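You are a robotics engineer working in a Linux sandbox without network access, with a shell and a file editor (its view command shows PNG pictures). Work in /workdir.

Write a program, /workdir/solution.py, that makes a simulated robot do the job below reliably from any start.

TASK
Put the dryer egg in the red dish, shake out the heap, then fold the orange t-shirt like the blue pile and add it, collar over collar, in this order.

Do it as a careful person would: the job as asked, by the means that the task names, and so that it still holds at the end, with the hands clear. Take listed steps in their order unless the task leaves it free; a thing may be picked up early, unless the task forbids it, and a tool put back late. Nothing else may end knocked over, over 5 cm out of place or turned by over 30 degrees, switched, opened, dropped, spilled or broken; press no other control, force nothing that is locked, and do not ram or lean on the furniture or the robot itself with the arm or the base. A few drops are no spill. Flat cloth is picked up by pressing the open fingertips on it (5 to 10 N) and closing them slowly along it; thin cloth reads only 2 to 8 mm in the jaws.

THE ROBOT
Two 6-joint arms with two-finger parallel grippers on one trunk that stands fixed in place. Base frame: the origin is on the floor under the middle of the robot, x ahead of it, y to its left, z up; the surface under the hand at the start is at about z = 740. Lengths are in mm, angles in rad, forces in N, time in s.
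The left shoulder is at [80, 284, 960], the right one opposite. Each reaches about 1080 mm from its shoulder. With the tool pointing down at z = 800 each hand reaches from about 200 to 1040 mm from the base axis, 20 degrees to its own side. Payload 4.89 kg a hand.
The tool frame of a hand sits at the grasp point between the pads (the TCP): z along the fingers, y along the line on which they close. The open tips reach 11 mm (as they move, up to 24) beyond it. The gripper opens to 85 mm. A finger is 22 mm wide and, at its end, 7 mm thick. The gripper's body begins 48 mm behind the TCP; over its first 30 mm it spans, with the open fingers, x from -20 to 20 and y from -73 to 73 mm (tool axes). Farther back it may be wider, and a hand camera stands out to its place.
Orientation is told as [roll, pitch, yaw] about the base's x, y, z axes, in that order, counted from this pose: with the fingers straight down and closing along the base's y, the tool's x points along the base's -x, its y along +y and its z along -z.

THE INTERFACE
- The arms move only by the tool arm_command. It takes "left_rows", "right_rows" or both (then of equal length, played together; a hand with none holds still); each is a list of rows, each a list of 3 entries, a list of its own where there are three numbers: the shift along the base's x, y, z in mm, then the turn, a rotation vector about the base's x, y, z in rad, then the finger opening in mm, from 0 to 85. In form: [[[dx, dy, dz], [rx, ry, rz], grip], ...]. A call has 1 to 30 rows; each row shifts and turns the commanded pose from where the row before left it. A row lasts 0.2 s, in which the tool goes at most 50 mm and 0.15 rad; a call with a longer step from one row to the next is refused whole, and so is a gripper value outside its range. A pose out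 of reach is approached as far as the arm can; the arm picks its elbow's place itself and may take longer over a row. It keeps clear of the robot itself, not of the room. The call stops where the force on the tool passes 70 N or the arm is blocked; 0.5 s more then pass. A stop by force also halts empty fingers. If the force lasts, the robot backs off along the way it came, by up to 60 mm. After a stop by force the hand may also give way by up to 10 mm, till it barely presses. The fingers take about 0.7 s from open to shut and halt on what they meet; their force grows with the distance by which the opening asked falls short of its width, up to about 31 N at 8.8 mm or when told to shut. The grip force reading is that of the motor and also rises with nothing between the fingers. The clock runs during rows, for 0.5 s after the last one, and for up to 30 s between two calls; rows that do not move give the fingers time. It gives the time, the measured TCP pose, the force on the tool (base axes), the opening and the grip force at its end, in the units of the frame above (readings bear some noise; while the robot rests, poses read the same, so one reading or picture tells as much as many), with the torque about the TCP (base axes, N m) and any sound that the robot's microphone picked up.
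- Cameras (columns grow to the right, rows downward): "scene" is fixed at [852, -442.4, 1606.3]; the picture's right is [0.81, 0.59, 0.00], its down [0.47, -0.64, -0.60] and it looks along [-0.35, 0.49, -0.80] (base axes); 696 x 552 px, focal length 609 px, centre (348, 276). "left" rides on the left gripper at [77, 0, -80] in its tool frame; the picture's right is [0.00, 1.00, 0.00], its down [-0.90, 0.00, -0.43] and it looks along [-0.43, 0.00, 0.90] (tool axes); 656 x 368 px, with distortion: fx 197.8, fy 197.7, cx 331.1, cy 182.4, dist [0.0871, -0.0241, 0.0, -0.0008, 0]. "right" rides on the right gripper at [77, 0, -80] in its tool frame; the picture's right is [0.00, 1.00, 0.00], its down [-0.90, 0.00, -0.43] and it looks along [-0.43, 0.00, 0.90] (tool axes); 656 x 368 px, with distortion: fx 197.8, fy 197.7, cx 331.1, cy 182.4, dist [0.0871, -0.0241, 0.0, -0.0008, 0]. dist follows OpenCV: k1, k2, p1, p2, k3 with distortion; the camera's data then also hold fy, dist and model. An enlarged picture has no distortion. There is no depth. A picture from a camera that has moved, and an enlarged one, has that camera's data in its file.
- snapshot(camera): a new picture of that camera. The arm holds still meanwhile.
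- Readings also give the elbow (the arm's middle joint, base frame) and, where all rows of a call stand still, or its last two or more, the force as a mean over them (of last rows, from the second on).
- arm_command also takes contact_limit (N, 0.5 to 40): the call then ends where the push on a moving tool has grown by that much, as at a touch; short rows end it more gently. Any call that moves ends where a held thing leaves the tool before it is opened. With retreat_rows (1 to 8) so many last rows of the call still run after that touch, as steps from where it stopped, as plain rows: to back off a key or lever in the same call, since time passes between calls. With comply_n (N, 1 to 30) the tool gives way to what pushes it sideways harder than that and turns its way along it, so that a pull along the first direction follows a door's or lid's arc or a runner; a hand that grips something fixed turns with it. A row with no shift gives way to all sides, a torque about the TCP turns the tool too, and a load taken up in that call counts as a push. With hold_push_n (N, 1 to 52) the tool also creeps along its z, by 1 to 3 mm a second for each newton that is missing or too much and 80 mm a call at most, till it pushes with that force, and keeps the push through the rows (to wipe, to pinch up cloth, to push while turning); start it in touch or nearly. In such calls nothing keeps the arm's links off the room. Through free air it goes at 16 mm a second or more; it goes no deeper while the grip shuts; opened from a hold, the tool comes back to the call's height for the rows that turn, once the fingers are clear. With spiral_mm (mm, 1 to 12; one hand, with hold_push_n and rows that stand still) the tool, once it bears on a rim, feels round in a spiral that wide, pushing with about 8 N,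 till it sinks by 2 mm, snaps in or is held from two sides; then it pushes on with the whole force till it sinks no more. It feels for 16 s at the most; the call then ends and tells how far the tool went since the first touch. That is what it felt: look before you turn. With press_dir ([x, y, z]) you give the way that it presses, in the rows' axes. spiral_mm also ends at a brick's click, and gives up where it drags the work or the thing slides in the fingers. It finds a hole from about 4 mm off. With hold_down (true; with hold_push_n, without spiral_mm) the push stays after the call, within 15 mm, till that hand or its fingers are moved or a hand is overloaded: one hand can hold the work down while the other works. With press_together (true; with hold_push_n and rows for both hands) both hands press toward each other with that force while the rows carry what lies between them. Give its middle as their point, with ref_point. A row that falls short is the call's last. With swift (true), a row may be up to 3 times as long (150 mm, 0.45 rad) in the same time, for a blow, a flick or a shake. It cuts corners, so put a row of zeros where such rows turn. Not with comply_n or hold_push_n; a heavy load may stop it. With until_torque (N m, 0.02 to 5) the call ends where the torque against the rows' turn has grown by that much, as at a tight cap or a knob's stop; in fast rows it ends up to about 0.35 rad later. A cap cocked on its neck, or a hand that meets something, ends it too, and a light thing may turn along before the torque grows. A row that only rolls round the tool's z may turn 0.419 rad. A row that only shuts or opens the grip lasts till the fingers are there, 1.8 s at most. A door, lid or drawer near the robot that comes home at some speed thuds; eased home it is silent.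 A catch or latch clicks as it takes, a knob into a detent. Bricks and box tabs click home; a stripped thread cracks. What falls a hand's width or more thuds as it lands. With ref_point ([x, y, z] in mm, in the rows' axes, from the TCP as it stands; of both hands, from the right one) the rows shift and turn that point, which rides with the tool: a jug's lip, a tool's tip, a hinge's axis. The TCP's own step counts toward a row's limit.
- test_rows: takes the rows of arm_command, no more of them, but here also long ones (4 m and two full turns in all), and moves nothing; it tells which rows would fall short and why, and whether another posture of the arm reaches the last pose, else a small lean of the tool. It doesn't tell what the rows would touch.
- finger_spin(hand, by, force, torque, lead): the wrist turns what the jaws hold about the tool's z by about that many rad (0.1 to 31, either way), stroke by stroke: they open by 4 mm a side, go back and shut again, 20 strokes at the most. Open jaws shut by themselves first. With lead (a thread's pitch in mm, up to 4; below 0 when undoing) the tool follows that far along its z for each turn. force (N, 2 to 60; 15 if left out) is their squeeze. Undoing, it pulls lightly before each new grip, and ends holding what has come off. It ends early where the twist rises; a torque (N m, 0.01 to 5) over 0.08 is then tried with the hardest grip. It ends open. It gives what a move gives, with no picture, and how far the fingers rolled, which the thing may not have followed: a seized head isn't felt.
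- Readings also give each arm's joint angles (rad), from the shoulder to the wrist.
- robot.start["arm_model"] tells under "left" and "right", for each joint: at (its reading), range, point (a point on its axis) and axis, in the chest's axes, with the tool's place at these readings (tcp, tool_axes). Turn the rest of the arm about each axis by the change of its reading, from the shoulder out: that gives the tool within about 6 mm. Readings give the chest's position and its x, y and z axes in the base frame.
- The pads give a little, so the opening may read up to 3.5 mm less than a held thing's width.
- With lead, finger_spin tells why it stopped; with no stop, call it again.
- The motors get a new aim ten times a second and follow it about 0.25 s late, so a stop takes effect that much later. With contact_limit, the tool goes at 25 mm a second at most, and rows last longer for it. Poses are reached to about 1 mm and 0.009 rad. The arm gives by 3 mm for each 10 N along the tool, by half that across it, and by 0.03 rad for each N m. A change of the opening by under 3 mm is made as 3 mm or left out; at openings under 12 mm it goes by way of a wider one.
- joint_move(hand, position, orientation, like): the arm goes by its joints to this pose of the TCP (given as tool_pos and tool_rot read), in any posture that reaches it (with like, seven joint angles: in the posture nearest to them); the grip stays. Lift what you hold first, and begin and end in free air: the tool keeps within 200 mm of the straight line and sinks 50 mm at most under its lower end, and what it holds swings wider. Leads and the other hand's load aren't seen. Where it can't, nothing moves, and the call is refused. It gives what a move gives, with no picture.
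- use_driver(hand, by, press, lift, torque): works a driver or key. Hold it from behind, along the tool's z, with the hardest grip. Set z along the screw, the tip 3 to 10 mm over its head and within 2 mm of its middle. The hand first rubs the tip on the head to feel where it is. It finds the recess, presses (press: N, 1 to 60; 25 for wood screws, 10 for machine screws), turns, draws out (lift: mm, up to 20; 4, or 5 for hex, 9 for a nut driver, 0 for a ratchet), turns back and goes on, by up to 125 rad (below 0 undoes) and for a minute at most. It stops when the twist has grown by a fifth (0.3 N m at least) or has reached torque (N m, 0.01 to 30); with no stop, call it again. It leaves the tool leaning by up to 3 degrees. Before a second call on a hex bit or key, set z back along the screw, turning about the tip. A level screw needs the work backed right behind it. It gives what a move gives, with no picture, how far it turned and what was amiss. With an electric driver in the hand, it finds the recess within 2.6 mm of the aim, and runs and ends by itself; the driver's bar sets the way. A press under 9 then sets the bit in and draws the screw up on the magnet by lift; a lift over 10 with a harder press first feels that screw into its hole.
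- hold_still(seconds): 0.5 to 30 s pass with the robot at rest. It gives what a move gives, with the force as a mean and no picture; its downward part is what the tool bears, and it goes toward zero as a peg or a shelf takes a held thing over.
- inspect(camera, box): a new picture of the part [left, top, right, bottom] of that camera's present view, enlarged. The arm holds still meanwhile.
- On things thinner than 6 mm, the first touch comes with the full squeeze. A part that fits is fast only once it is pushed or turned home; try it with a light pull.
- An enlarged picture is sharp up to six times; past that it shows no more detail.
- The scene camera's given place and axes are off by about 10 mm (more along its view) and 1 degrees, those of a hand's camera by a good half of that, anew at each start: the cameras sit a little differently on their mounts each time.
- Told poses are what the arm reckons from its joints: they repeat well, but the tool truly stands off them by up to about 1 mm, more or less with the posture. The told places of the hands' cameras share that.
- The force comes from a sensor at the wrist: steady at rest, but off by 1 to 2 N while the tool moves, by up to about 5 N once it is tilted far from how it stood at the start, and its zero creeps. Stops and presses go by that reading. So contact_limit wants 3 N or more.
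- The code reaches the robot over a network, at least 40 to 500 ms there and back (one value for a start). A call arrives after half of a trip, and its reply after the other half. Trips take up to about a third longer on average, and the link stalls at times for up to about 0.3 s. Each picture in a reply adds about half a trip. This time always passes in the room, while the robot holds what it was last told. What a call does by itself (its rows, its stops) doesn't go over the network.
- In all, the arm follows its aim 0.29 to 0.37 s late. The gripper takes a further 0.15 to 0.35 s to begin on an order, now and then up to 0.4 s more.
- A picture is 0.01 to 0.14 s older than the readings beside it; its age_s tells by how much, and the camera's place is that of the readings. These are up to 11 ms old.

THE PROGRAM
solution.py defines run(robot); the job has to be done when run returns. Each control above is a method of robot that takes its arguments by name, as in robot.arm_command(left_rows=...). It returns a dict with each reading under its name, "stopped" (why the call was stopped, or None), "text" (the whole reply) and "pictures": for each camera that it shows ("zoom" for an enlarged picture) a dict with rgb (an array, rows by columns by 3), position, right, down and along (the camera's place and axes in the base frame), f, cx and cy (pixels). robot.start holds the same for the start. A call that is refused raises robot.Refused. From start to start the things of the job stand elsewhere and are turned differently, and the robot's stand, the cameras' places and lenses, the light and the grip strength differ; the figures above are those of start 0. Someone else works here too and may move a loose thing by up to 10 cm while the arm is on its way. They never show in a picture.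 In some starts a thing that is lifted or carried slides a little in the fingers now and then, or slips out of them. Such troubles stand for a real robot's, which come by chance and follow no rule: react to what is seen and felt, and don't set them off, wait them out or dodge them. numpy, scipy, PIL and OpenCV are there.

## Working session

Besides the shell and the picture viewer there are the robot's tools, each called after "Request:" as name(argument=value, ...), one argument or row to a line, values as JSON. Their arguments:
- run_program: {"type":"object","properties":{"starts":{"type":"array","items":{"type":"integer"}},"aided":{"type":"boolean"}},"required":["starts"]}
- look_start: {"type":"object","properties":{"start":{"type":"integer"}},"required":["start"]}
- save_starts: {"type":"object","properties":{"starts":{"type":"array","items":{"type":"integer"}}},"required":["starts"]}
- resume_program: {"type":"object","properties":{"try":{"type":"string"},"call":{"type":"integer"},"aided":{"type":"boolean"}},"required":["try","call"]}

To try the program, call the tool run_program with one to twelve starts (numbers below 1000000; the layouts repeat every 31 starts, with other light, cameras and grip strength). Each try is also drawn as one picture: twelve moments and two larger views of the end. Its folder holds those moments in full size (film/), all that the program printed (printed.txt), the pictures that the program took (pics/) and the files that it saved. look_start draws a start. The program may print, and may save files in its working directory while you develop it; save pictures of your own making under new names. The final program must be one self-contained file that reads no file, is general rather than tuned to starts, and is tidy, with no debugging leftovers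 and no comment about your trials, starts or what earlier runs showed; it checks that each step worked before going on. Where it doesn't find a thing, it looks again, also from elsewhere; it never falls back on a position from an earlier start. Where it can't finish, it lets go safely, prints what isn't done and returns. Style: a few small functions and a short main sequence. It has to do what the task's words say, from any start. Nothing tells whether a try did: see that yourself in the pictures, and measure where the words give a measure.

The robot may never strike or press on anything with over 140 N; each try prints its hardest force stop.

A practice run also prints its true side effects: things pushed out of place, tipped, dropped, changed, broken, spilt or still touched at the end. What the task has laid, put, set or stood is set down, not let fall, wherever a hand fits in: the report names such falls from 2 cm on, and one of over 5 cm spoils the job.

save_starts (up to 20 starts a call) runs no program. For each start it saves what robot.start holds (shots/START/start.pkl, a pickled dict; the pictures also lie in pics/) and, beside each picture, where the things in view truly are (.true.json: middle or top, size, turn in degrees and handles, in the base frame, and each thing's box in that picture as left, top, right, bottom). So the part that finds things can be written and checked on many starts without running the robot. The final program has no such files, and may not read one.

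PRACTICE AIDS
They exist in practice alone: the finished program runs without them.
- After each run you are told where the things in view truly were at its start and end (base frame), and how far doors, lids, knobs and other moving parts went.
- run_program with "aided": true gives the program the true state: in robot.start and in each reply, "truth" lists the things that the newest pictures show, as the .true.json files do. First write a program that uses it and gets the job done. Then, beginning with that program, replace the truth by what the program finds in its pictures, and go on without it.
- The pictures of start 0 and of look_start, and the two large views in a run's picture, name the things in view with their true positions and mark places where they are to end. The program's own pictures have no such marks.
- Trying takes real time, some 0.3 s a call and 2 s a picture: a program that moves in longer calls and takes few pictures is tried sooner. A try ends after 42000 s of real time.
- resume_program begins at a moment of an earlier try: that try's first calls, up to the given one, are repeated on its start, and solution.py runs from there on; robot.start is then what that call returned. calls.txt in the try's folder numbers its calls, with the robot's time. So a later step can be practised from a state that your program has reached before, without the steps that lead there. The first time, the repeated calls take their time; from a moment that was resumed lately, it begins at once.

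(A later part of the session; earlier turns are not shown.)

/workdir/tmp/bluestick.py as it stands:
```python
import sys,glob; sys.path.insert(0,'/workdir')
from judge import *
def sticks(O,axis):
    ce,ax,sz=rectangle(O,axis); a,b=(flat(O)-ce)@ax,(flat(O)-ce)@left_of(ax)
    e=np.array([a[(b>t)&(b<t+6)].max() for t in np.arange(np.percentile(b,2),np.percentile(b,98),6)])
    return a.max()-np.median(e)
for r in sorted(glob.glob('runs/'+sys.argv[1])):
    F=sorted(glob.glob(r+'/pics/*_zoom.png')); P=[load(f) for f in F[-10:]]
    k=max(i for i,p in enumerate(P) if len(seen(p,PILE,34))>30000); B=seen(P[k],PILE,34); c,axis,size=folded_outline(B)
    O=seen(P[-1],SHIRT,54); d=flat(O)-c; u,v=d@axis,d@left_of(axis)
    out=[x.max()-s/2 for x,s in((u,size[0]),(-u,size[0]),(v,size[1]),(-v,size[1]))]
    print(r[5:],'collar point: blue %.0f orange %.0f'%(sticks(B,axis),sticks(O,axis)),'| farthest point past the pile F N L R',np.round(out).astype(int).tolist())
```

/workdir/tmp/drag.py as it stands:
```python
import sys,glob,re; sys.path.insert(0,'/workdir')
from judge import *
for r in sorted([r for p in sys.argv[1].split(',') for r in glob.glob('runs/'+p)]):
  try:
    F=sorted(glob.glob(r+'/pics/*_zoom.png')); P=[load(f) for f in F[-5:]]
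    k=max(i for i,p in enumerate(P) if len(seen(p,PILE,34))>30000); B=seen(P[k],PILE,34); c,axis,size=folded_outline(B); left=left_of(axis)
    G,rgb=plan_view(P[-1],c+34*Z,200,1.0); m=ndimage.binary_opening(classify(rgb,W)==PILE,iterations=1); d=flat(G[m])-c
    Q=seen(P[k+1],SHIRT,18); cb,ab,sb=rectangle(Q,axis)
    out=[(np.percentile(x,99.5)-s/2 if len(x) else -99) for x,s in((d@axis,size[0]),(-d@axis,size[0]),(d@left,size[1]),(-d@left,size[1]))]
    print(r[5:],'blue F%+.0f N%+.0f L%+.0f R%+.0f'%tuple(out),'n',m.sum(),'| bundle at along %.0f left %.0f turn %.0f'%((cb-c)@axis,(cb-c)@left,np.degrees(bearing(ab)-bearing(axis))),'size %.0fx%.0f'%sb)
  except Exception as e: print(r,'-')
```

Request:
run_program(
  starts=[567,568,569,570,571,572,573,574,575,576,577,578],
)

```text
start 567: the program ran to its end; ended at 284 s after 142 calls; force stops 0; side effects: none; picture: runs/070_start567/film.png
truly, at the start (base frame, mm): dryer egg middle [553.0, -192.0, 761.0], turned 171.0 degrees; egg dish top [540.0, -390.0, 745.0], turned -98.0 degrees; orange t-shirt middle [675.0, 221.0, 770.0], its own corners (two of the hem, then the upper outer ends) [[642.0, 214.0, 748.0], [666.0, 204.0, 741.0], [720.0, 127.0, 741.0], [662.0, 324.0, 742.0]], the middle of its top edge [721.0, 232.0, 742.0], 22% lying open; folded blue t-shirt middle [749.0, -407.0, 771.0], turned -93.0 degrees; red dish middle [540.0, -390.0, 755.0], turned -98.0 degrees; folded blue t-shirt middle [747.0, -407.0, 750.0], turned -96.0 degrees
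truly, at the end (base frame, mm): dryer egg middle [546.0, -391.0, 766.0], turned -147.0 degrees; egg dish top [540.0, -390.0, 745.0], turned -98.0 degrees; orange t-shirt middle [732.0, -410.0, 796.0], its own corners (two of the hem, then the upper outer ends) [[833.0, -373.0, 791.0], [810.0, -412.0, 793.0], [794.0, -368.0, 791.0], [747.0, -462.0, 796.0]], the middle of its top edge [834.0, -384.0, 792.0], 25% lying open; red dish middle [540.0, -390.0, 755.0], turned -98.0 degrees

start 568: the program ran to its end; ended at 262 s after 142 calls; force stops 0; side effects: none; picture: runs/070_start568/film.png
truly, at the start (base frame, mm): dryer egg middle [485.0, -125.0, 761.0], turned 151.0 degrees; egg dish top [507.0, -287.0, 745.0], turned -87.0 degrees; orange t-shirt middle [612.0, 286.0, 771.0], its own corners (two of the hem, then the upper outer ends) [[580.0, 276.0, 748.0], [605.0, 268.0, 741.0], [667.0, 198.0, 741.0], [588.0, 387.0, 742.0]], the middle of its top edge [656.0, 302.0, 742.0], 21% lying open; red dish middle [507.0, -287.0, 755.0], turned -87.0 degrees; folded blue t-shirt middle [723.0, -285.0, 771.0], turned -83.0 degrees; folded blue t-shirt middle [724.0, -278.0, 750.0], turned -86.0 degrees
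truly, at the end (base frame, mm): dryer egg middle [508.0, -284.0, 766.0], turned 128.0 degrees; egg dish top [507.0, -287.0, 745.0], turned -87.0 degrees; orange t-shirt middle [706.0, -287.0, 795.0], its own corners (two of the hem, then the upper outer ends) [[799.0, -247.0, 791.0], [786.0, -293.0, 791.0], [710.0, -228.0, 795.0], [726.0, -325.0, 794.0]], the middle of its top edge [818.0, -277.0, 783.0], 26% lying open

start 569: the program ran to its end; ended at 269 s after 143 calls; force stops 0; side effects: none; picture: runs/070_start569/film.png
truly, at the start (base frame, mm): dryer egg middle [419.0, -83.0, 761.0], turned 163.0 degrees; egg dish top [442.0, -302.0, 745.0], turned -77.0 degrees; orange t-shirt middle [575.0, 263.0, 770.0], its own corners (two of the hem, then the upper outer ends) [[542.0, 265.0, 748.0], [562.0, 249.0, 741.0], [594.0, 161.0, 741.0], [591.0, 365.0, 742.0]], the middle of its top edge [622.0, 261.0, 742.0], 21% lying open; folded blue t-shirt middle [667.0, -305.0, 771.0], turned -78.0 degrees; folded blue t-shirt middle [666.0, -296.0, 750.0], turned -81.0 degrees; red dish middle [442.0, -302.0, 755.0], turned -77.0 degrees
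truly, at the end (base frame, mm): dryer egg middle [443.0, -299.0, 766.0], turned 139.0 degrees; egg dish top [442.0, -302.0, 745.0], turned -77.0 degrees; orange t-shirt middle [653.0, -311.0, 796.0], its own corners (two of the hem, then the upper outer ends) [[749.0, -254.0, 791.0], [736.0, -303.0, 793.0], [649.0, -271.0, 790.0], [662.0, -346.0, 794.0]], the middle of its top edge [752.0, -287.0, 790.0], 24% lying open; red dish middle [442.0, -302.0, 755.0], turned -77.0 degrees

start 570: the program ran to its end; ended at 319 s after 144 calls; force stops 0; side effects: none; picture: runs/070_start570/film.png
truly, at the start (base frame, mm): dryer egg middle [414.0, -89.0, 761.0], turned 178.0 degrees; egg dish top [431.0, -332.0, 745.0], turned -74.0 degrees; orange t-shirt middle [550.0, 349.0, 770.0], its own corners (two of the hem, then the upper outer ends) [[516.0, 344.0, 748.0], [540.0, 332.0, 741.0], [591.0, 254.0, 741.0], [541.0, 452.0, 742.0]], the middle of its top edge [596.0, 358.0, 742.0], 21% lying open; folded blue t-shirt middle [668.0, -313.0, 771.0], turned -91.0 degrees; folded blue t-shirt middle [666.0, -312.0, 750.0], turned -94.0 degrees; red dish middle [431.0, -332.0, 755.0], turned -74.0 degrees
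truly, at the end (base frame, mm): dryer egg middle [433.0, -331.0, 766.0], turned 145.0 degrees; egg dish top [431.0, -332.0, 745.0], turned -74.0 degrees; orange t-shirt middle [659.0, -309.0, 796.0], its own corners (two of the hem, then the upper outer ends) [[747.0, -283.0, 795.0], [736.0, -333.0, 789.0], [693.0, -286.0, 789.0], [681.0, -344.0, 793.0]], the middle of its top edge [769.0, -301.0, 801.0], 25% lying open; red dish middle [431.0, -332.0, 755.0], turned -74.0 degrees

start 571: the program ran to its end; ended at 277 s after 138 calls; force stops 0; side effects: none; picture: runs/070_start571/film.png
truly, at the start (base frame, mm): dryer egg middle [477.0, -44.0, 761.0], turned -162.0 degrees; egg dish top [489.0, -225.0, 745.0], turned -100.0 degrees; orange t-shirt middle [635.0, 402.0, 771.0], its own corners (two of the hem, then the upper outer ends) [[605.0, 387.0, 748.0], [632.0, 384.0, 741.0], [705.0, 325.0, 741.0], [594.0, 498.0, 742.0]], the middle of its top edge [676.0, 425.0, 742.0], 22% lying open; red dish middle [489.0, -225.0, 755.0], turned -100.0 degrees; folded blue t-shirt middle [712.0, -222.0, 771.0], turned -83.0 degrees; folded blue t-shirt middle [712.0, -214.0, 750.0], turned -85.0 degrees
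truly, at the end (base frame, mm): dryer egg middle [493.0, -223.0, 766.0], turned -148.0 degrees; egg dish top [489.0, -225.0, 745.0], turned -100.0 degrees; orange t-shirt middle [701.0, -218.0, 796.0], its own corners (two of the hem, then the upper outer ends) [[802.0, -174.0, 791.0], [801.0, -240.0, 790.0], [678.0, -246.0, 790.0], [725.0, -273.0, 794.0]], the middle of its top edge [804.0, -206.0, 786.0], 25% lying open

start 572: the program ran to its end; ended at 317 s after 175 calls; force stops 0; side effects: none; picture: runs/070_start572/film.png
truly, at the start (base frame, mm): dryer egg middle [413.0, -97.0, 761.0], turned -168.0 degrees; egg dish top [382.0, -338.0, 745.0], turned -79.0 degrees; orange t-shirt middle [525.0, 356.0, 771.0], its own corners (two of the hem, then the upper outer ends) [[500.0, 333.0, 748.0], [526.0, 337.0, 741.0], [612.0, 298.0, 741.0], [463.0, 438.0, 742.0]], the middle of its top edge [560.0, 388.0, 742.0], 21% lying open; folded blue t-shirt middle [609.0, -322.0, 771.0], turned -100.0 degrees; folded blue t-shirt middle [607.0, -323.0, 750.0], turned -102.0 degrees
truly, at the end (base frame, mm): dryer egg middle [373.0, -339.0, 766.0], turned -135.0 degrees; egg dish top [382.0, -338.0, 745.0], turned -79.0 degrees; orange t-shirt middle [599.0, -312.0, 796.0], its own corners (two of the hem, then the upper outer ends) [[711.0, -301.0, 791.0], [685.0, -359.0, 794.0], [603.0, -316.0, 786.0], [629.0, -283.0, 790.0]], the middle of its top edge [691.0, -327.0, 789.0], 25% lying open; red dish middle [382.0, -338.0, 755.0], turned -79.0 degrees
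spread: the collar is pleated or tucked under

start 573: the program ran to its end; ended at 273 s after 142 calls; force stops 0; side effects: none; picture: runs/070_start573/film.png
truly, at the start (base frame, mm): dryer egg middle [484.0, -159.0, 761.0], turned -177.0 degrees; egg dish top [453.0, -368.0, 745.0], turned -91.0 degrees; orange t-shirt middle [650.0, 326.0, 770.0], its own corners (two of the hem, then the upper outer ends) [[616.0, 323.0, 748.0], [639.0, 310.0, 741.0], [685.0, 228.0, 741.0], [648.0, 430.0, 742.0]], the middle of its top edge [696.0, 332.0, 742.0], 21% lying open; folded blue t-shirt middle [673.0, -361.0, 771.0], turned -73.0 degrees; folded blue t-shirt middle [671.0, -353.0, 750.0], turned -76.0 degrees; red dish middle [453.0, -368.0, 755.0], turned -91.0 degrees
truly, at the end (base frame, mm): dryer egg middle [449.0, -361.0, 766.0], turned -150.0 degrees; egg dish top [453.0, -368.0, 745.0], turned -91.0 degrees; orange t-shirt middle [662.0, -374.0, 795.0], its own corners (two of the hem, then the upper outer ends) [[744.0, -314.0, 792.0], [742.0, -355.0, 790.0], [651.0, -339.0, 790.0], [694.0, -413.0, 794.0]], the middle of its top edge [767.0, -335.0, 784.0], 25% lying open; red dish middle [453.0, -368.0, 755.0], turned -91.0 degrees

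start 574: the program ran to its end; ended at 271 s after 145 calls; force stops 0; side effects: none; picture: runs/070_start574/film.png
truly, at the start (base frame, mm): dryer egg middle [556.0, -88.0, 761.0], turned 172.0 degrees; egg dish top [619.0, -312.0, 745.0], turned -87.0 degrees; orange t-shirt middle [802.0, 325.0, 770.0], its own corners (two of the hem, then the upper outer ends) [[769.0, 318.0, 748.0], [793.0, 308.0, 741.0], [848.0, 232.0, 741.0], [788.0, 428.0, 742.0]], the middle of its top edge [847.0, 336.0, 742.0], 21% lying open; red dish middle [619.0, -312.0, 755.0], turned -87.0 degrees; folded blue t-shirt middle [825.0, -322.0, 771.0], turned -87.0 degrees; folded blue t-shirt middle [825.0, -317.0, 750.0], turned -90.0 degrees
truly, at the end (base frame, mm): dryer egg middle [619.0, -309.0, 766.0], turned 128.0 degrees; egg dish top [619.0, -312.0, 745.0], turned -87.0 degrees; orange t-shirt middle [810.0, -324.0, 796.0], its own corners (two of the hem, then the upper outer ends) [[915.0, -304.0, 790.0], [902.0, -337.0, 791.0], [831.0, -252.0, 790.0], [810.0, -350.0, 795.0]], the middle of its top edge [914.0, -330.0, 789.0], 24% lying open

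start 575: the program ran to its end; ended at 381 s after 175 calls; force stops 0; side effects: none; picture: runs/070_start575/film.png
truly, at the start (base frame, mm): dryer egg middle [576.0, -86.0, 761.0], turned 155.0 degrees; egg dish top [595.0, -330.0, 745.0], turned -85.0 degrees; orange t-shirt middle [705.0, 393.0, 771.0], its own corners (two of the hem, then the upper outer ends) [[675.0, 378.0, 748.0], [701.0, 375.0, 741.0], [774.0, 316.0, 741.0], [665.0, 489.0, 742.0]], the middle of its top edge [746.0, 416.0, 742.0], 21% lying open; red dish middle [595.0, -330.0, 755.0], turned -85.0 degrees; folded blue t-shirt middle [820.0, -335.0, 771.0], turned -99.0 degrees
truly, at the end (base frame, mm): dryer egg middle [599.0, -331.0, 766.0], turned 131.0 degrees; egg dish top [595.0, -330.0, 745.0], turned -85.0 degrees; orange t-shirt middle [810.0, -329.0, 795.0], its own corners (two of the hem, then the upper outer ends) [[909.0, -330.0, 792.0], [883.0, -351.0, 791.0], [870.0, -269.0, 794.0], [867.0, -307.0, 798.0]], the middle of its top edge [910.0, -351.0, 786.0], 24% lying open
spread: the collar is pleated or tucked under

start 576: the program ran to its end; ended at 262 s after 141 calls; force stops 0; side effects: none; picture: runs/070_start576/film.png
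truly, at the start (base frame, mm): dryer egg middle [309.0, -200.0, 761.0], turned -176.0 degrees; egg dish top [362.0, -380.0, 745.0], turned -86.0 degrees; orange t-shirt middle [475.0, 325.0, 771.0], its own corners (two of the hem, then the upper outer ends) [[451.0, 302.0, 748.0], [477.0, 306.0, 741.0], [564.0, 270.0, 741.0], [410.0, 405.0, 742.0]], the middle of its top edge [509.0, 358.0, 742.0], 22% lying open; folded blue t-shirt middle [577.0, -372.0, 771.0], turned -101.0 degrees; folded blue t-shirt middle [575.0, -372.0, 750.0], turned -104.0 degrees; red dish middle [362.0, -380.0, 755.0], turned -86.0 degrees
truly, at the end (base frame, mm): dryer egg middle [361.0, -380.0, 766.0], turned -139.0 degrees; egg dish top [362.0, -380.0, 745.0], turned -86.0 degrees; orange t-shirt middle [562.0, -368.0, 797.0], its own corners (two of the hem, then the upper outer ends) [[671.0, -374.0, 790.0], [660.0, -427.0, 797.0], [572.0, -319.0, 791.0], [573.0, -413.0, 796.0]], the middle of its top edge [663.0, -380.0, 792.0], 24% lying open; red dish middle [362.0, -380.0, 755.0], turned -86.0 degrees; folded blue t-shirt middle [577.0, -372.0, 771.0], turned -101.0 degrees

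start 577: the program ran to its end; ended at 278 s after 144 calls; force stops 0; side effects: none; picture: runs/070_start577/film.png
truly, at the start (base frame, mm): dryer egg middle [479.0, -169.0, 761.0], turned 167.0 degrees; egg dish top [443.0, -345.0, 745.0], turned -97.0 degrees; orange t-shirt middle [636.0, 341.0, 771.0], its own corners (two of the hem, then the upper outer ends) [[606.0, 327.0, 748.0], [632.0, 323.0, 741.0], [703.0, 261.0, 741.0], [599.0, 438.0, 742.0]], the middle of its top edge [678.0, 363.0, 742.0], 22% lying open; folded blue t-shirt middle [662.0, -342.0, 771.0], turned -104.0 degrees; folded blue t-shirt middle [660.0, -340.0, 750.0], turned -107.0 degrees; red dish middle [443.0, -345.0, 755.0], turned -97.0 degrees
truly, at the end (base frame, mm): dryer egg middle [436.0, -337.0, 766.0], turned -157.0 degrees; egg dish top [443.0, -345.0, 745.0], turned -97.0 degrees; orange t-shirt middle [648.0, -340.0, 795.0], its own corners (two of the hem, then the upper outer ends) [[764.0, -332.0, 792.0], [739.0, -387.0, 785.0], [675.0, -278.0, 790.0], [642.0, -388.0, 795.0]], the middle of its top edge [747.0, -370.0, 791.0], 25% lying open; red dish middle [443.0, -345.0, 755.0], turned -97.0 degrees

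start 578: the program ran to its end; ended at 277 s after 145 calls; force stops 0; side effects: none; picture: runs/070_start578/film.png
truly, at the start (base frame, mm): dryer egg middle [461.0, -55.0, 761.0], turned 166.0 degrees; egg dish top [490.0, -281.0, 745.0], turned -84.0 degrees; orange t-shirt middle [696.0, 413.0, 771.0], its own corners (two of the hem, then the upper outer ends) [[664.0, 401.0, 748.0], [690.0, 395.0, 741.0], [756.0, 328.0, 741.0], [667.0, 513.0, 742.0]], the middle of its top edge [740.0, 431.0, 742.0], 21% lying open; red dish middle [490.0, -281.0, 755.0], turned -84.0 degrees; folded blue t-shirt middle [704.0, -270.0, 771.0], turned -87.0 degrees; folded blue t-shirt middle [703.0, -266.0, 750.0], turned -90.0 degrees
truly, at the end (base frame, mm): dryer egg middle [486.0, -275.0, 766.0], turned 126.0 degrees; egg dish top [490.0, -281.0, 745.0], turned -84.0 degrees; orange t-shirt middle [687.0, -277.0, 796.0], its own corners (two of the hem, then the upper outer ends) [[775.0, -255.0, 794.0], [780.0, -280.0, 796.0], [697.0, -216.0, 790.0], [700.0, -336.0, 796.0]], the middle of its top edge [793.0, -278.0, 794.0], 24% lying open
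```

```bash
cd /workdir && cmp core.py solution.py && python judge.py '070_*' 300 6 b && python tmp/drag.py '070_*'; cp tmp/v.png tmp/v070.png; python tmp/bluestick.py '070_*'; python judge.py '070_*' 300 6 b >/dev/null
```

```text
070_start567 pile 214x174 -6x+2 +6d fill 0.91 F-12 N+4 L+0 R+3 stick [10, 2, 1, 5] 
070_start568 pile 220x179 -0x+5 +1d fill 0.91 F-6 N-0 L-1 R+1 stick [9, 1, 4, 2] 
070_start569 pile 217x177 -3x-5 +2d fill 0.91 F-6 N-2 L-6 R-2 stick [9, 1, 1, 4] 
070_start570 pile 222x180 +2x+4 +2d fill 0.89 F+2 N-5 L+6 R-5 stick [10, 1, 1, 4] 
070_start571 pile 218x177 -5x+5 -2d fill 0.89 F-1 N-14 L+6 R-3 stick [13, 2, 1, 4] 
070_start572 pile 217x177 -3x+6 +0d fill 0.90 F-4 N-7 L+6 R-3 stick [10, 1, 1, 4] spread: the collar is pleated or tucked under
070_start573 pile 222x181 +0x-6 +1d fill 0.93 F-6 N-0 L-15 R+5 stick [8, 1, 2, 3] 
070_start574 pile 217x176 -7x-8 -4d fill 0.92 F-9 N-7 L-4 R-0 stick [11, 1, 2, 1] 
070_start575 pile 217x176 -7x-9 -4d fill 0.92 F-5 N-7 L-1 R-3 stick [7, 1, 1, 3] spread: the collar is pleated or tucked under
070_start576 pile 216x175 -11x-4 +2d fill 0.93 F-12 N-2 L-0 R-6 stick [3, 3, 2, 1] 
070_start577 pile 227x186 -4x-1 +1d fill 0.91 F-8 N-3 L-4 R-0 stick [7, 1, 1, 3] 
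070_start578 pile 221x180 -1x-6 -1d fill 0.91 F-11 N+1 L-10 R+2 stick [14, 1, 2, 1] 
070_start567 blue F-1 N-21 L-3 R-40 n 290 | bundle at along -54 left 402 turn 4 size 211x172
070_start568 blue F-99 N-99 L-99 R-99 n 0 | bundle at along 4 left 354 turn -7 size 220x185
070_start569 blue F-99 N-99 L-99 R-99 n 0 | bundle at along 102 left 347 turn -15 size 207x168
070_start570 blue F-212 N-0 L-96 R-12 n 386 | bundle at along 42 left 332 turn -1 size 210x178
070_start571 blue F-195 N-0 L-27 R-5 n 1091 | bundle at along 1 left 338 turn -10 size 222x178
070_start572 blue F-212 N+0 L-112 R-25 n 119 | bundle at along 18 left 354 turn 2 size 204x174
070_start573 blue F-23 N-13 L-1 R-170 n 1412 | bundle at along 140 left 341 turn -18 size 222x175
070_start574 blue F-1 N-137 L+2 R-42 n 489 | bundle at along -81 left 378 turn -8 size 211x170
070_start575 blue F-127 N-0 L-119 R-3 n 187 | bundle at along -151 left 363 turn 8 size 214x165
070_start576 blue F-0 N+0 L-105 R-1 n 309 | bundle at along 13 left 378 turn 6 size 206x178
070_start577 blue F-99 N-99 L-99 R-99 n 0 | bundle at along -18 left 354 turn 20 size 220x183
070_start578 blue F-1 N-131 L-0 R-41 n 526 | bundle at along -3 left 348 turn -7 size 212x174
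070_start567 collar point: blue 9 orange 10 | farthest point past the pile F N L R [-6, 6, 3, 5]
070_start568 collar point: blue 9 orange 10 | farthest point past the pile F N L R [-1, 2, 2, 3]
070_start569 collar point: blue 9 orange 9 | farthest point past the pile F N L R [1, -1, -3, 1]
070_start570 collar point: blue 9 orange 11 | farthest point past the pile F N L R [9, -3, 7, -4]
070_start571 collar point: blue 9 orange 13 | farthest point past the pile F N L R [5, -12, 10, 0]
070_start572 collar point: blue 8 orange 10 | farthest point past the pile F N L R [3, -5, 7, -1]
070_start573 collar point: blue 9 orange 9 | farthest point past the pile F N L R [0, 1, -12, 7]
070_start574 collar point: blue 8 orange 10 | farthest point past the pile F N L R [-5, -5, -1, 3]
070_start575 collar point: blue 9 orange 7 | farthest point past the pile F N L R [0, -6, 1, 0]
070_start576 collar point: blue 9 orange 3 | farthest point past the pile F N L R [-9, -1, 2, -3]
070_start577 collar point: blue 10 orange 8 | farthest point past the pile F N L R [-1, -1, -2, 2]
070_start578 collar point: blue 9 orange 14 | farthest point past the pile F N L R [-4, 2, -7, 3]
```

View /workdir/tmp/v.png

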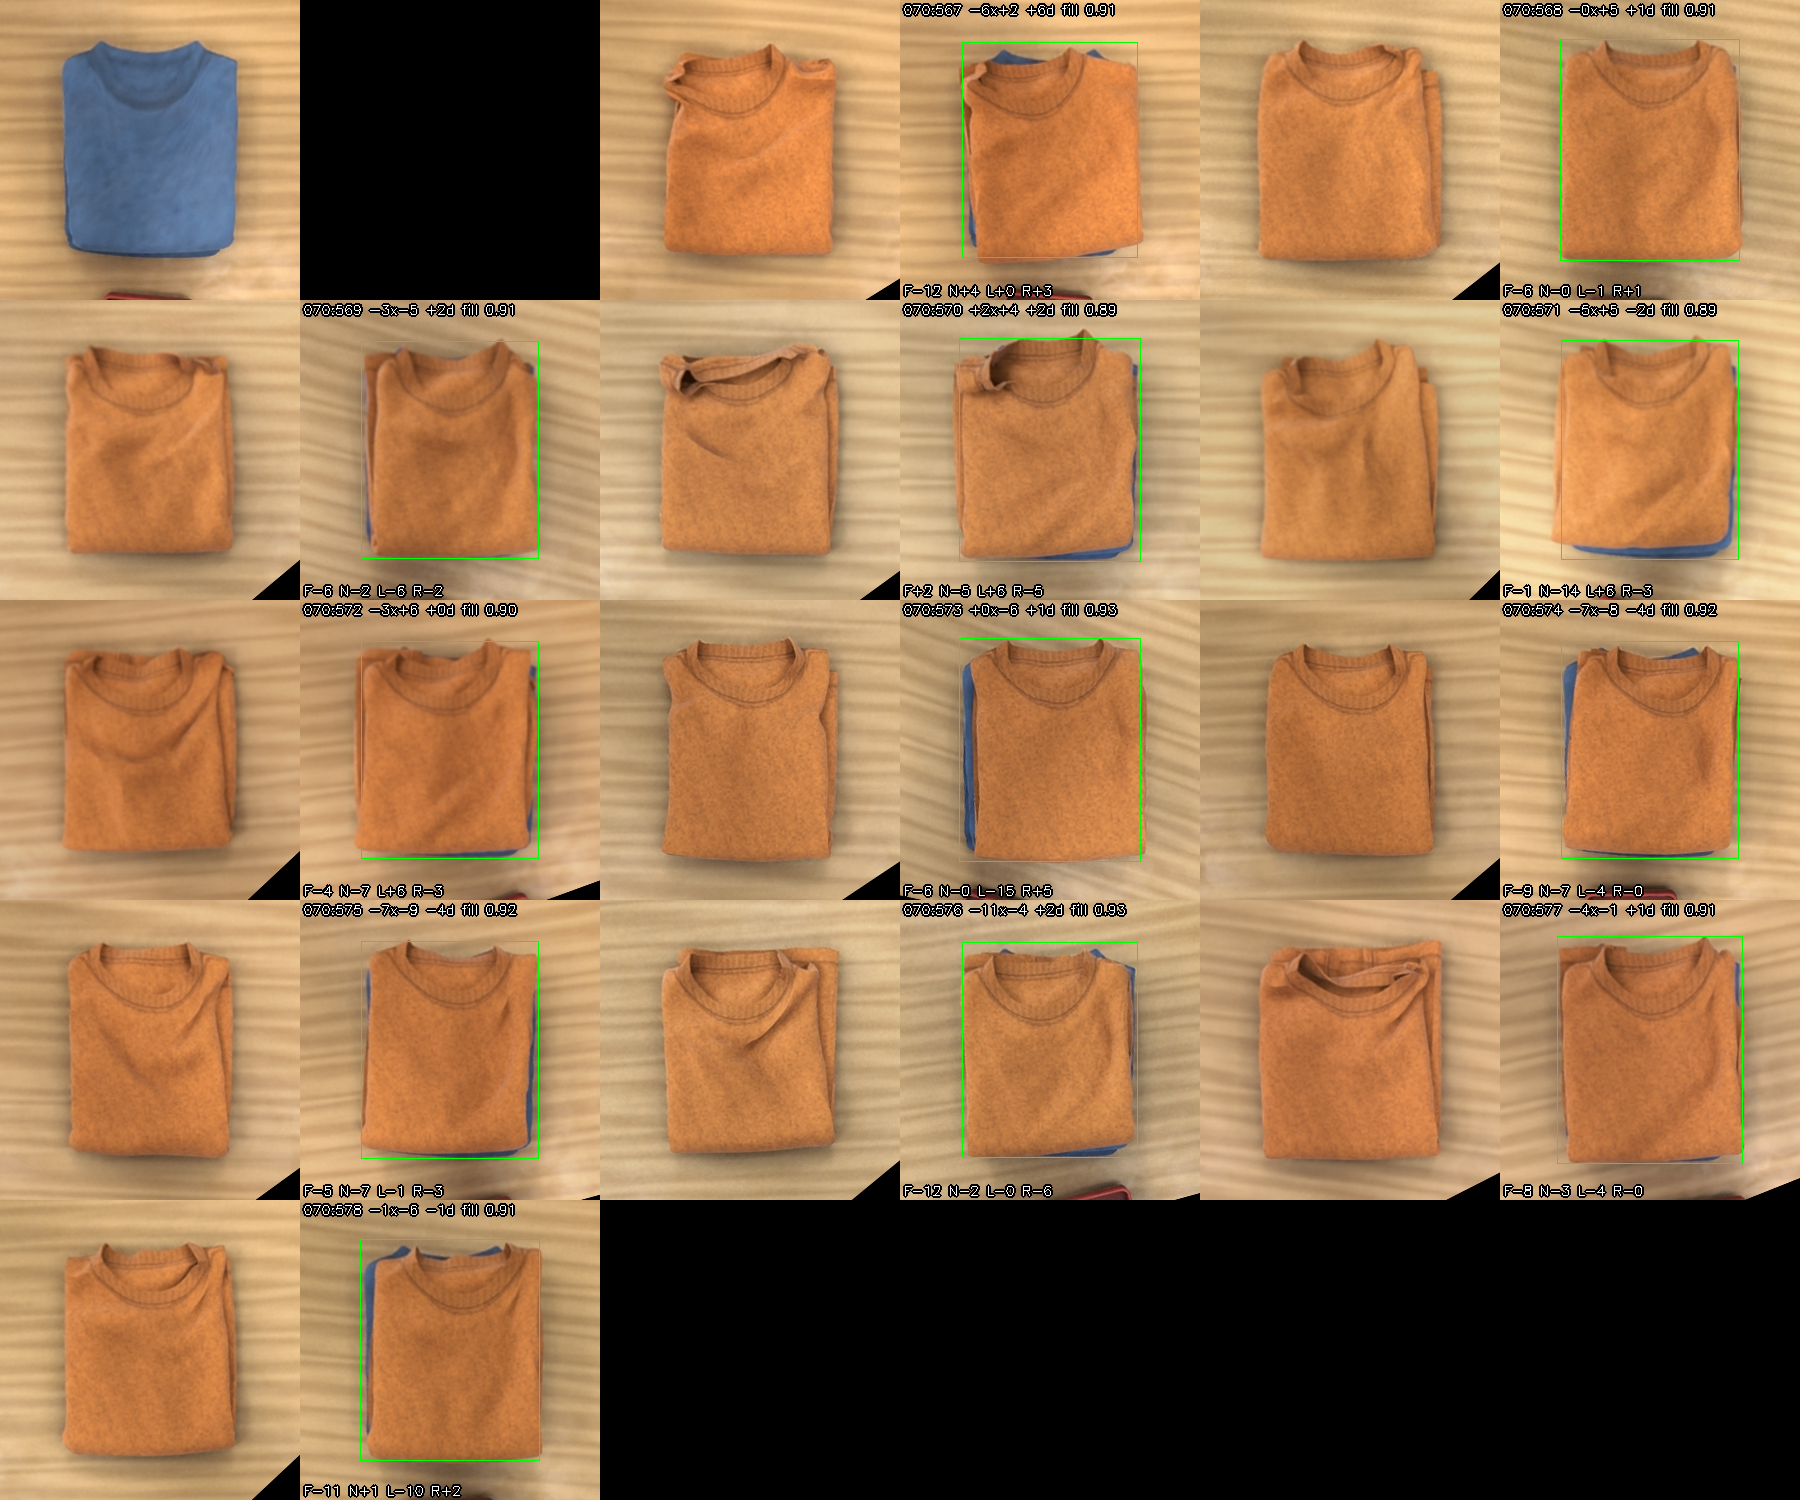

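```bash
cd /workdir && python judge.py '070_start567,070_start570,070_start571' 560 4 >/dev/null; cat tmp/necks.py | head -40; ls runs/070_start570/film | tail -5
```

```text
import sys,glob,re; sys.path.insert(0,'/workdir')
from judge import *
def seen2(p,h):
    c=p['position']+p['along']*(h-p['position'][2])/p['along'][2]; G,rgb=plan_view(p,c,480,1.5)
    return flat(G[largest(ndimage.binary_closing(classify(rgb,W)==SHIRT,iterations=2))])
rows=[]
for r in sorted([r for p in sys.argv[1].split(',') for r in glob.glob('runs/'+p)]):
    A=sorted(glob.glob(r+'/pics/*.png')); k=max(i for i,f in enumerate(A) if f.endswith('_right.png')); ah=heading(np.pi/4) if int(r.split('start')[1])%31==1 else X
    P=[load(f) for f in A[k-9:k] if 'zoom' in f]; C=[seen2(p,4) for p in P]
    wide=[np.ptp(c@left_of(ah)) for c in C]
    j=max(i for i,c in enumerate(C) if wide[i]>430 and np.ptp(c@ah)>390); F=C[j]
    hem,axis=guide_line(F,ah,200); tips=corners(F,-axis,0.17); mid=np.mean(tips,0); ax=unit(hem-mid); left=left_of(ax); L=(hem-mid)@ax
    H=C[max(i for i in range(len(C)) if 260<wide[i]<430)]; S=C[-1]
    def tips_of(c): 
        t=corners(c,-ax,0.17); return np.mean(t,0),np.linalg.norm(np.subtract(*t))
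    m1,w1=tips_of(H); m2,w2=tips_of(S)
    le=lambda c,m,d,s:s*(edge(c,m+d*ax,s*left,6)-m)@left
    row=[np.linalg.norm(np.subtract(*tips)),(m1-mid)@left,w1,le(H,m1,45,1),le(H,m1,200,1),le(H,m1,380,1),w2,le(S,m2,45,1),le(S,m2,45,-1),le(S,m2,200,1),le(S,m2,200,-1),le(S,m2,380,1),le(S,m2,380,-1)]
    Z_=[load(f) for f in sorted(glob.glob(r+'/pics/*_zoom.png'))[-10:]]
    kk=max(i for i,p in enumerate(Z_) if len(seen(p,PILE,34))>30000); size=folded_outline(seen(Z_[kk],PILE,34))[2]
    rows.append(row); print(r[-3:],'W%.0f'%size[1],'neck %.0f | moved %+.0f neck %.0f left %.0f %.0f %.0f | neck %.0f  %.0f/%.0f %.0f/%.0f %.0f/%.0f'%tuple(row),' off %+.0f'%((row[8]-row[7])/2))
print(np.round(np.mean(rows,0),1)); print(np.round(np.std(rows,0),1))
07_163s.png
08_201s.png
09_238s.png
10_280s.png
11_319s.png
```

View /workdir/tmp/v.png

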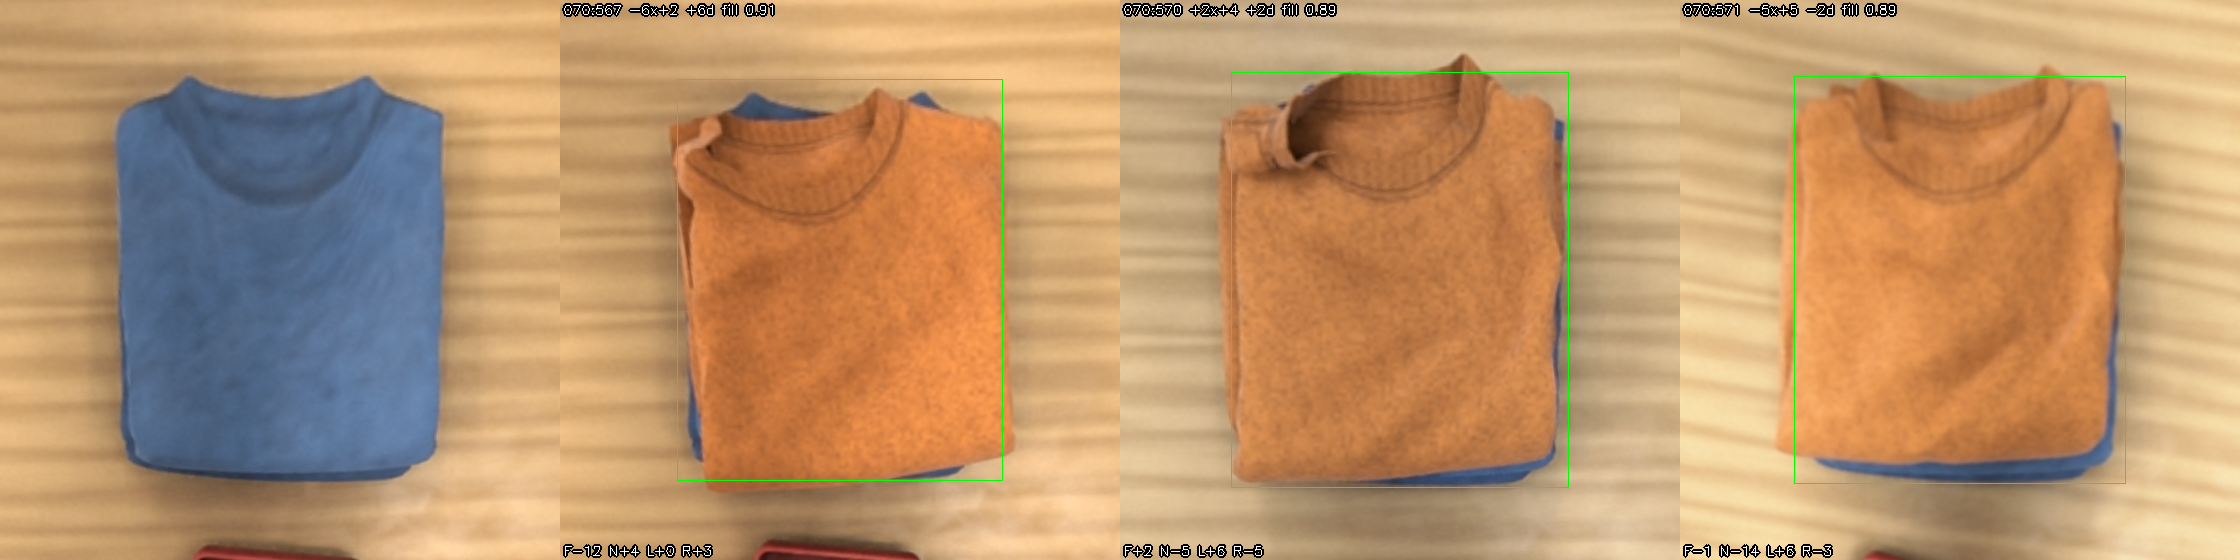

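```bash
cd /workdir && python tmp/necks.py '070_*,068_start592,068_start593,068_start594,068_start595,068_start596,068_start597,068_start599,068_start600,068_start601,068_start621'; cat tmp/allzoom.py; cat tmp/one.py
```

```text
592 W179 neck 86 | moved +9 neck 90 left 74 72 82 | neck 101  75/99 61/106 60/108  off +12
593 W175 neck 98 | moved +3 neck 93 left 77 80 81 | neck 98  83/77 81/83 85/82  off -3
594 W183 neck 106 | moved +3 neck 95 left 80 83 99 | neck 103  90/89 88/83 99/66  off -0
595 W178 neck 101 | moved -6 neck 95 left 76 87 98 | neck 99  80/84 86/80 83/79  off +2
596 W186 neck 106 | moved +5 neck 96 left 79 88 87 | neck 101  90/83 94/85 99/76  off -4
597 W175 neck 99 | moved -8 neck 87 left 82 91 111 | neck 99  92/82 98/69 115/45  off -5
599 W176 neck 98 | moved +1 neck 90 left 81 84 86 | neck 98  88/70 83/82 73/92  off -9
600 W181 neck 2 | moved +45 neck 96 left 71 69 61 | neck 104  74/98 58/111 40/126  off +12
601 W174 neck 96 | moved -4 neck 94 left 76 79 86 | neck 98  77/90 72/95 59/106  off +6
621 W183 neck 102 | moved -1 neck 97 left 90 87 86 | neck 100  91/75 86/84 73/106  off -8
567 W174 neck 81 | moved +6 neck 79 left 66 75 87 | neck 22  98/74 94/70 94/65  off -12
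568 W179 neck 104 | moved +2 neck 92 left 77 81 89 | neck 101  87/77 91/81 93/81  off -5
569 W177 neck 104 | moved +5 neck 99 left 74 78 76 | neck 101  76/86 74/89 66/99  off +5
570 W180 neck 80 | moved -2 neck 82 left 80 85 86 | neck 85  82/86 81/89 77/96  off +2
571 W177 neck 104 | moved -4 neck 99 left 82 87 89 | neck 99  86/78 94/76 104/64  off -4
572 W177 neck 81 | moved -6 neck 96 left 80 90 93 | neck 101  81/84 77/88 74/97  off +2
573 W181 neck 99 | moved +7 neck 96 left 80 81 83 | neck 101  83/81 77/86 78/91  off -1
574 W176 neck 101 | moved +2 neck 93 left 79 85 94 | neck 101  85/71 84/77 81/74  off -7
575 W176 neck 104 | moved -7 neck 95 left 78 93 113 | neck 98  80/80 82/79 85/70  off -0
576 W175 neck 101 | moved -7 neck 92 left 80 84 88 | neck 98  82/82 79/88 70/95  off -0
577 W186 neck 102 | moved -0 neck 98 left 82 85 88 | neck 102  90/78 93/79 93/82  off -6
578 W180 neck 101 | moved +5 neck 95 left 81 82 85 | neck 99  86/74 86/84 78/85  off -6
[93.4  2.2 93.2 78.5 83.1 88.3 95.8 84.4 81.7 82.7 84.6 80.9 85.7]
[21.4 10.6  5.   4.5  5.9 10.5 16.4  6.   7.5 10.   9.5 16.6 17.9]
import sys,glob; sys.path.insert(0,'/workdir')
from judge import *
r='runs/'+sys.argv[1]; F=sorted(glob.glob(r+'/pics/*_zoom.png'))[-int(sys.argv[2]):]; ah=heading(np.radians(float(sys.argv[3]))); c=np.array([float(x) for x in sys.argv[4].split(',')]+[0]); L=[]
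for f in F:
    im=view(load(f),c,ah,4,400,360); label(im,f[-12:],14); L.append(im)
while len(L)%4: L.append(L[0]*0)
cv2.imwrite('tmp/v.png',np.vstack([np.hstack(L[i:i+4]) for i in range(0,len(L),4)])[...,::-1])
import sys,glob; sys.path.insert(0,'/workdir')
from judge import *
r='runs/'+sys.argv[1]; P=[load(f) for f in sorted(glob.glob(r+'/pics/*_zoom.png'))][-14:]
k=max(i for i,p in enumerate(P) if len(seen(p,PILE,34))>30000); B=seen(P[k],PILE,34); c,axis,size=folded_outline(B)
Q=seen(P[k+1],SHIRT,18); cb,ab,_=rectangle(Q,axis); S=seen(P[k-2],SHIRT,6); cs,ax,_=rectangle(S,ab)
a=[view(p,cs-120*ax,-ax,4,450,200) for p in (P[k-7],P[k-4],P[k-2])]
b=[view(P[k+1],cb,ab,18,450,150),view(P[-1],c,axis,54,450,150),view(P[k],c,axis,34,450,150)]
cv2.imwrite('tmp/v.png',np.vstack([np.hstack(a),np.hstack(b)])[...,::-1])
```

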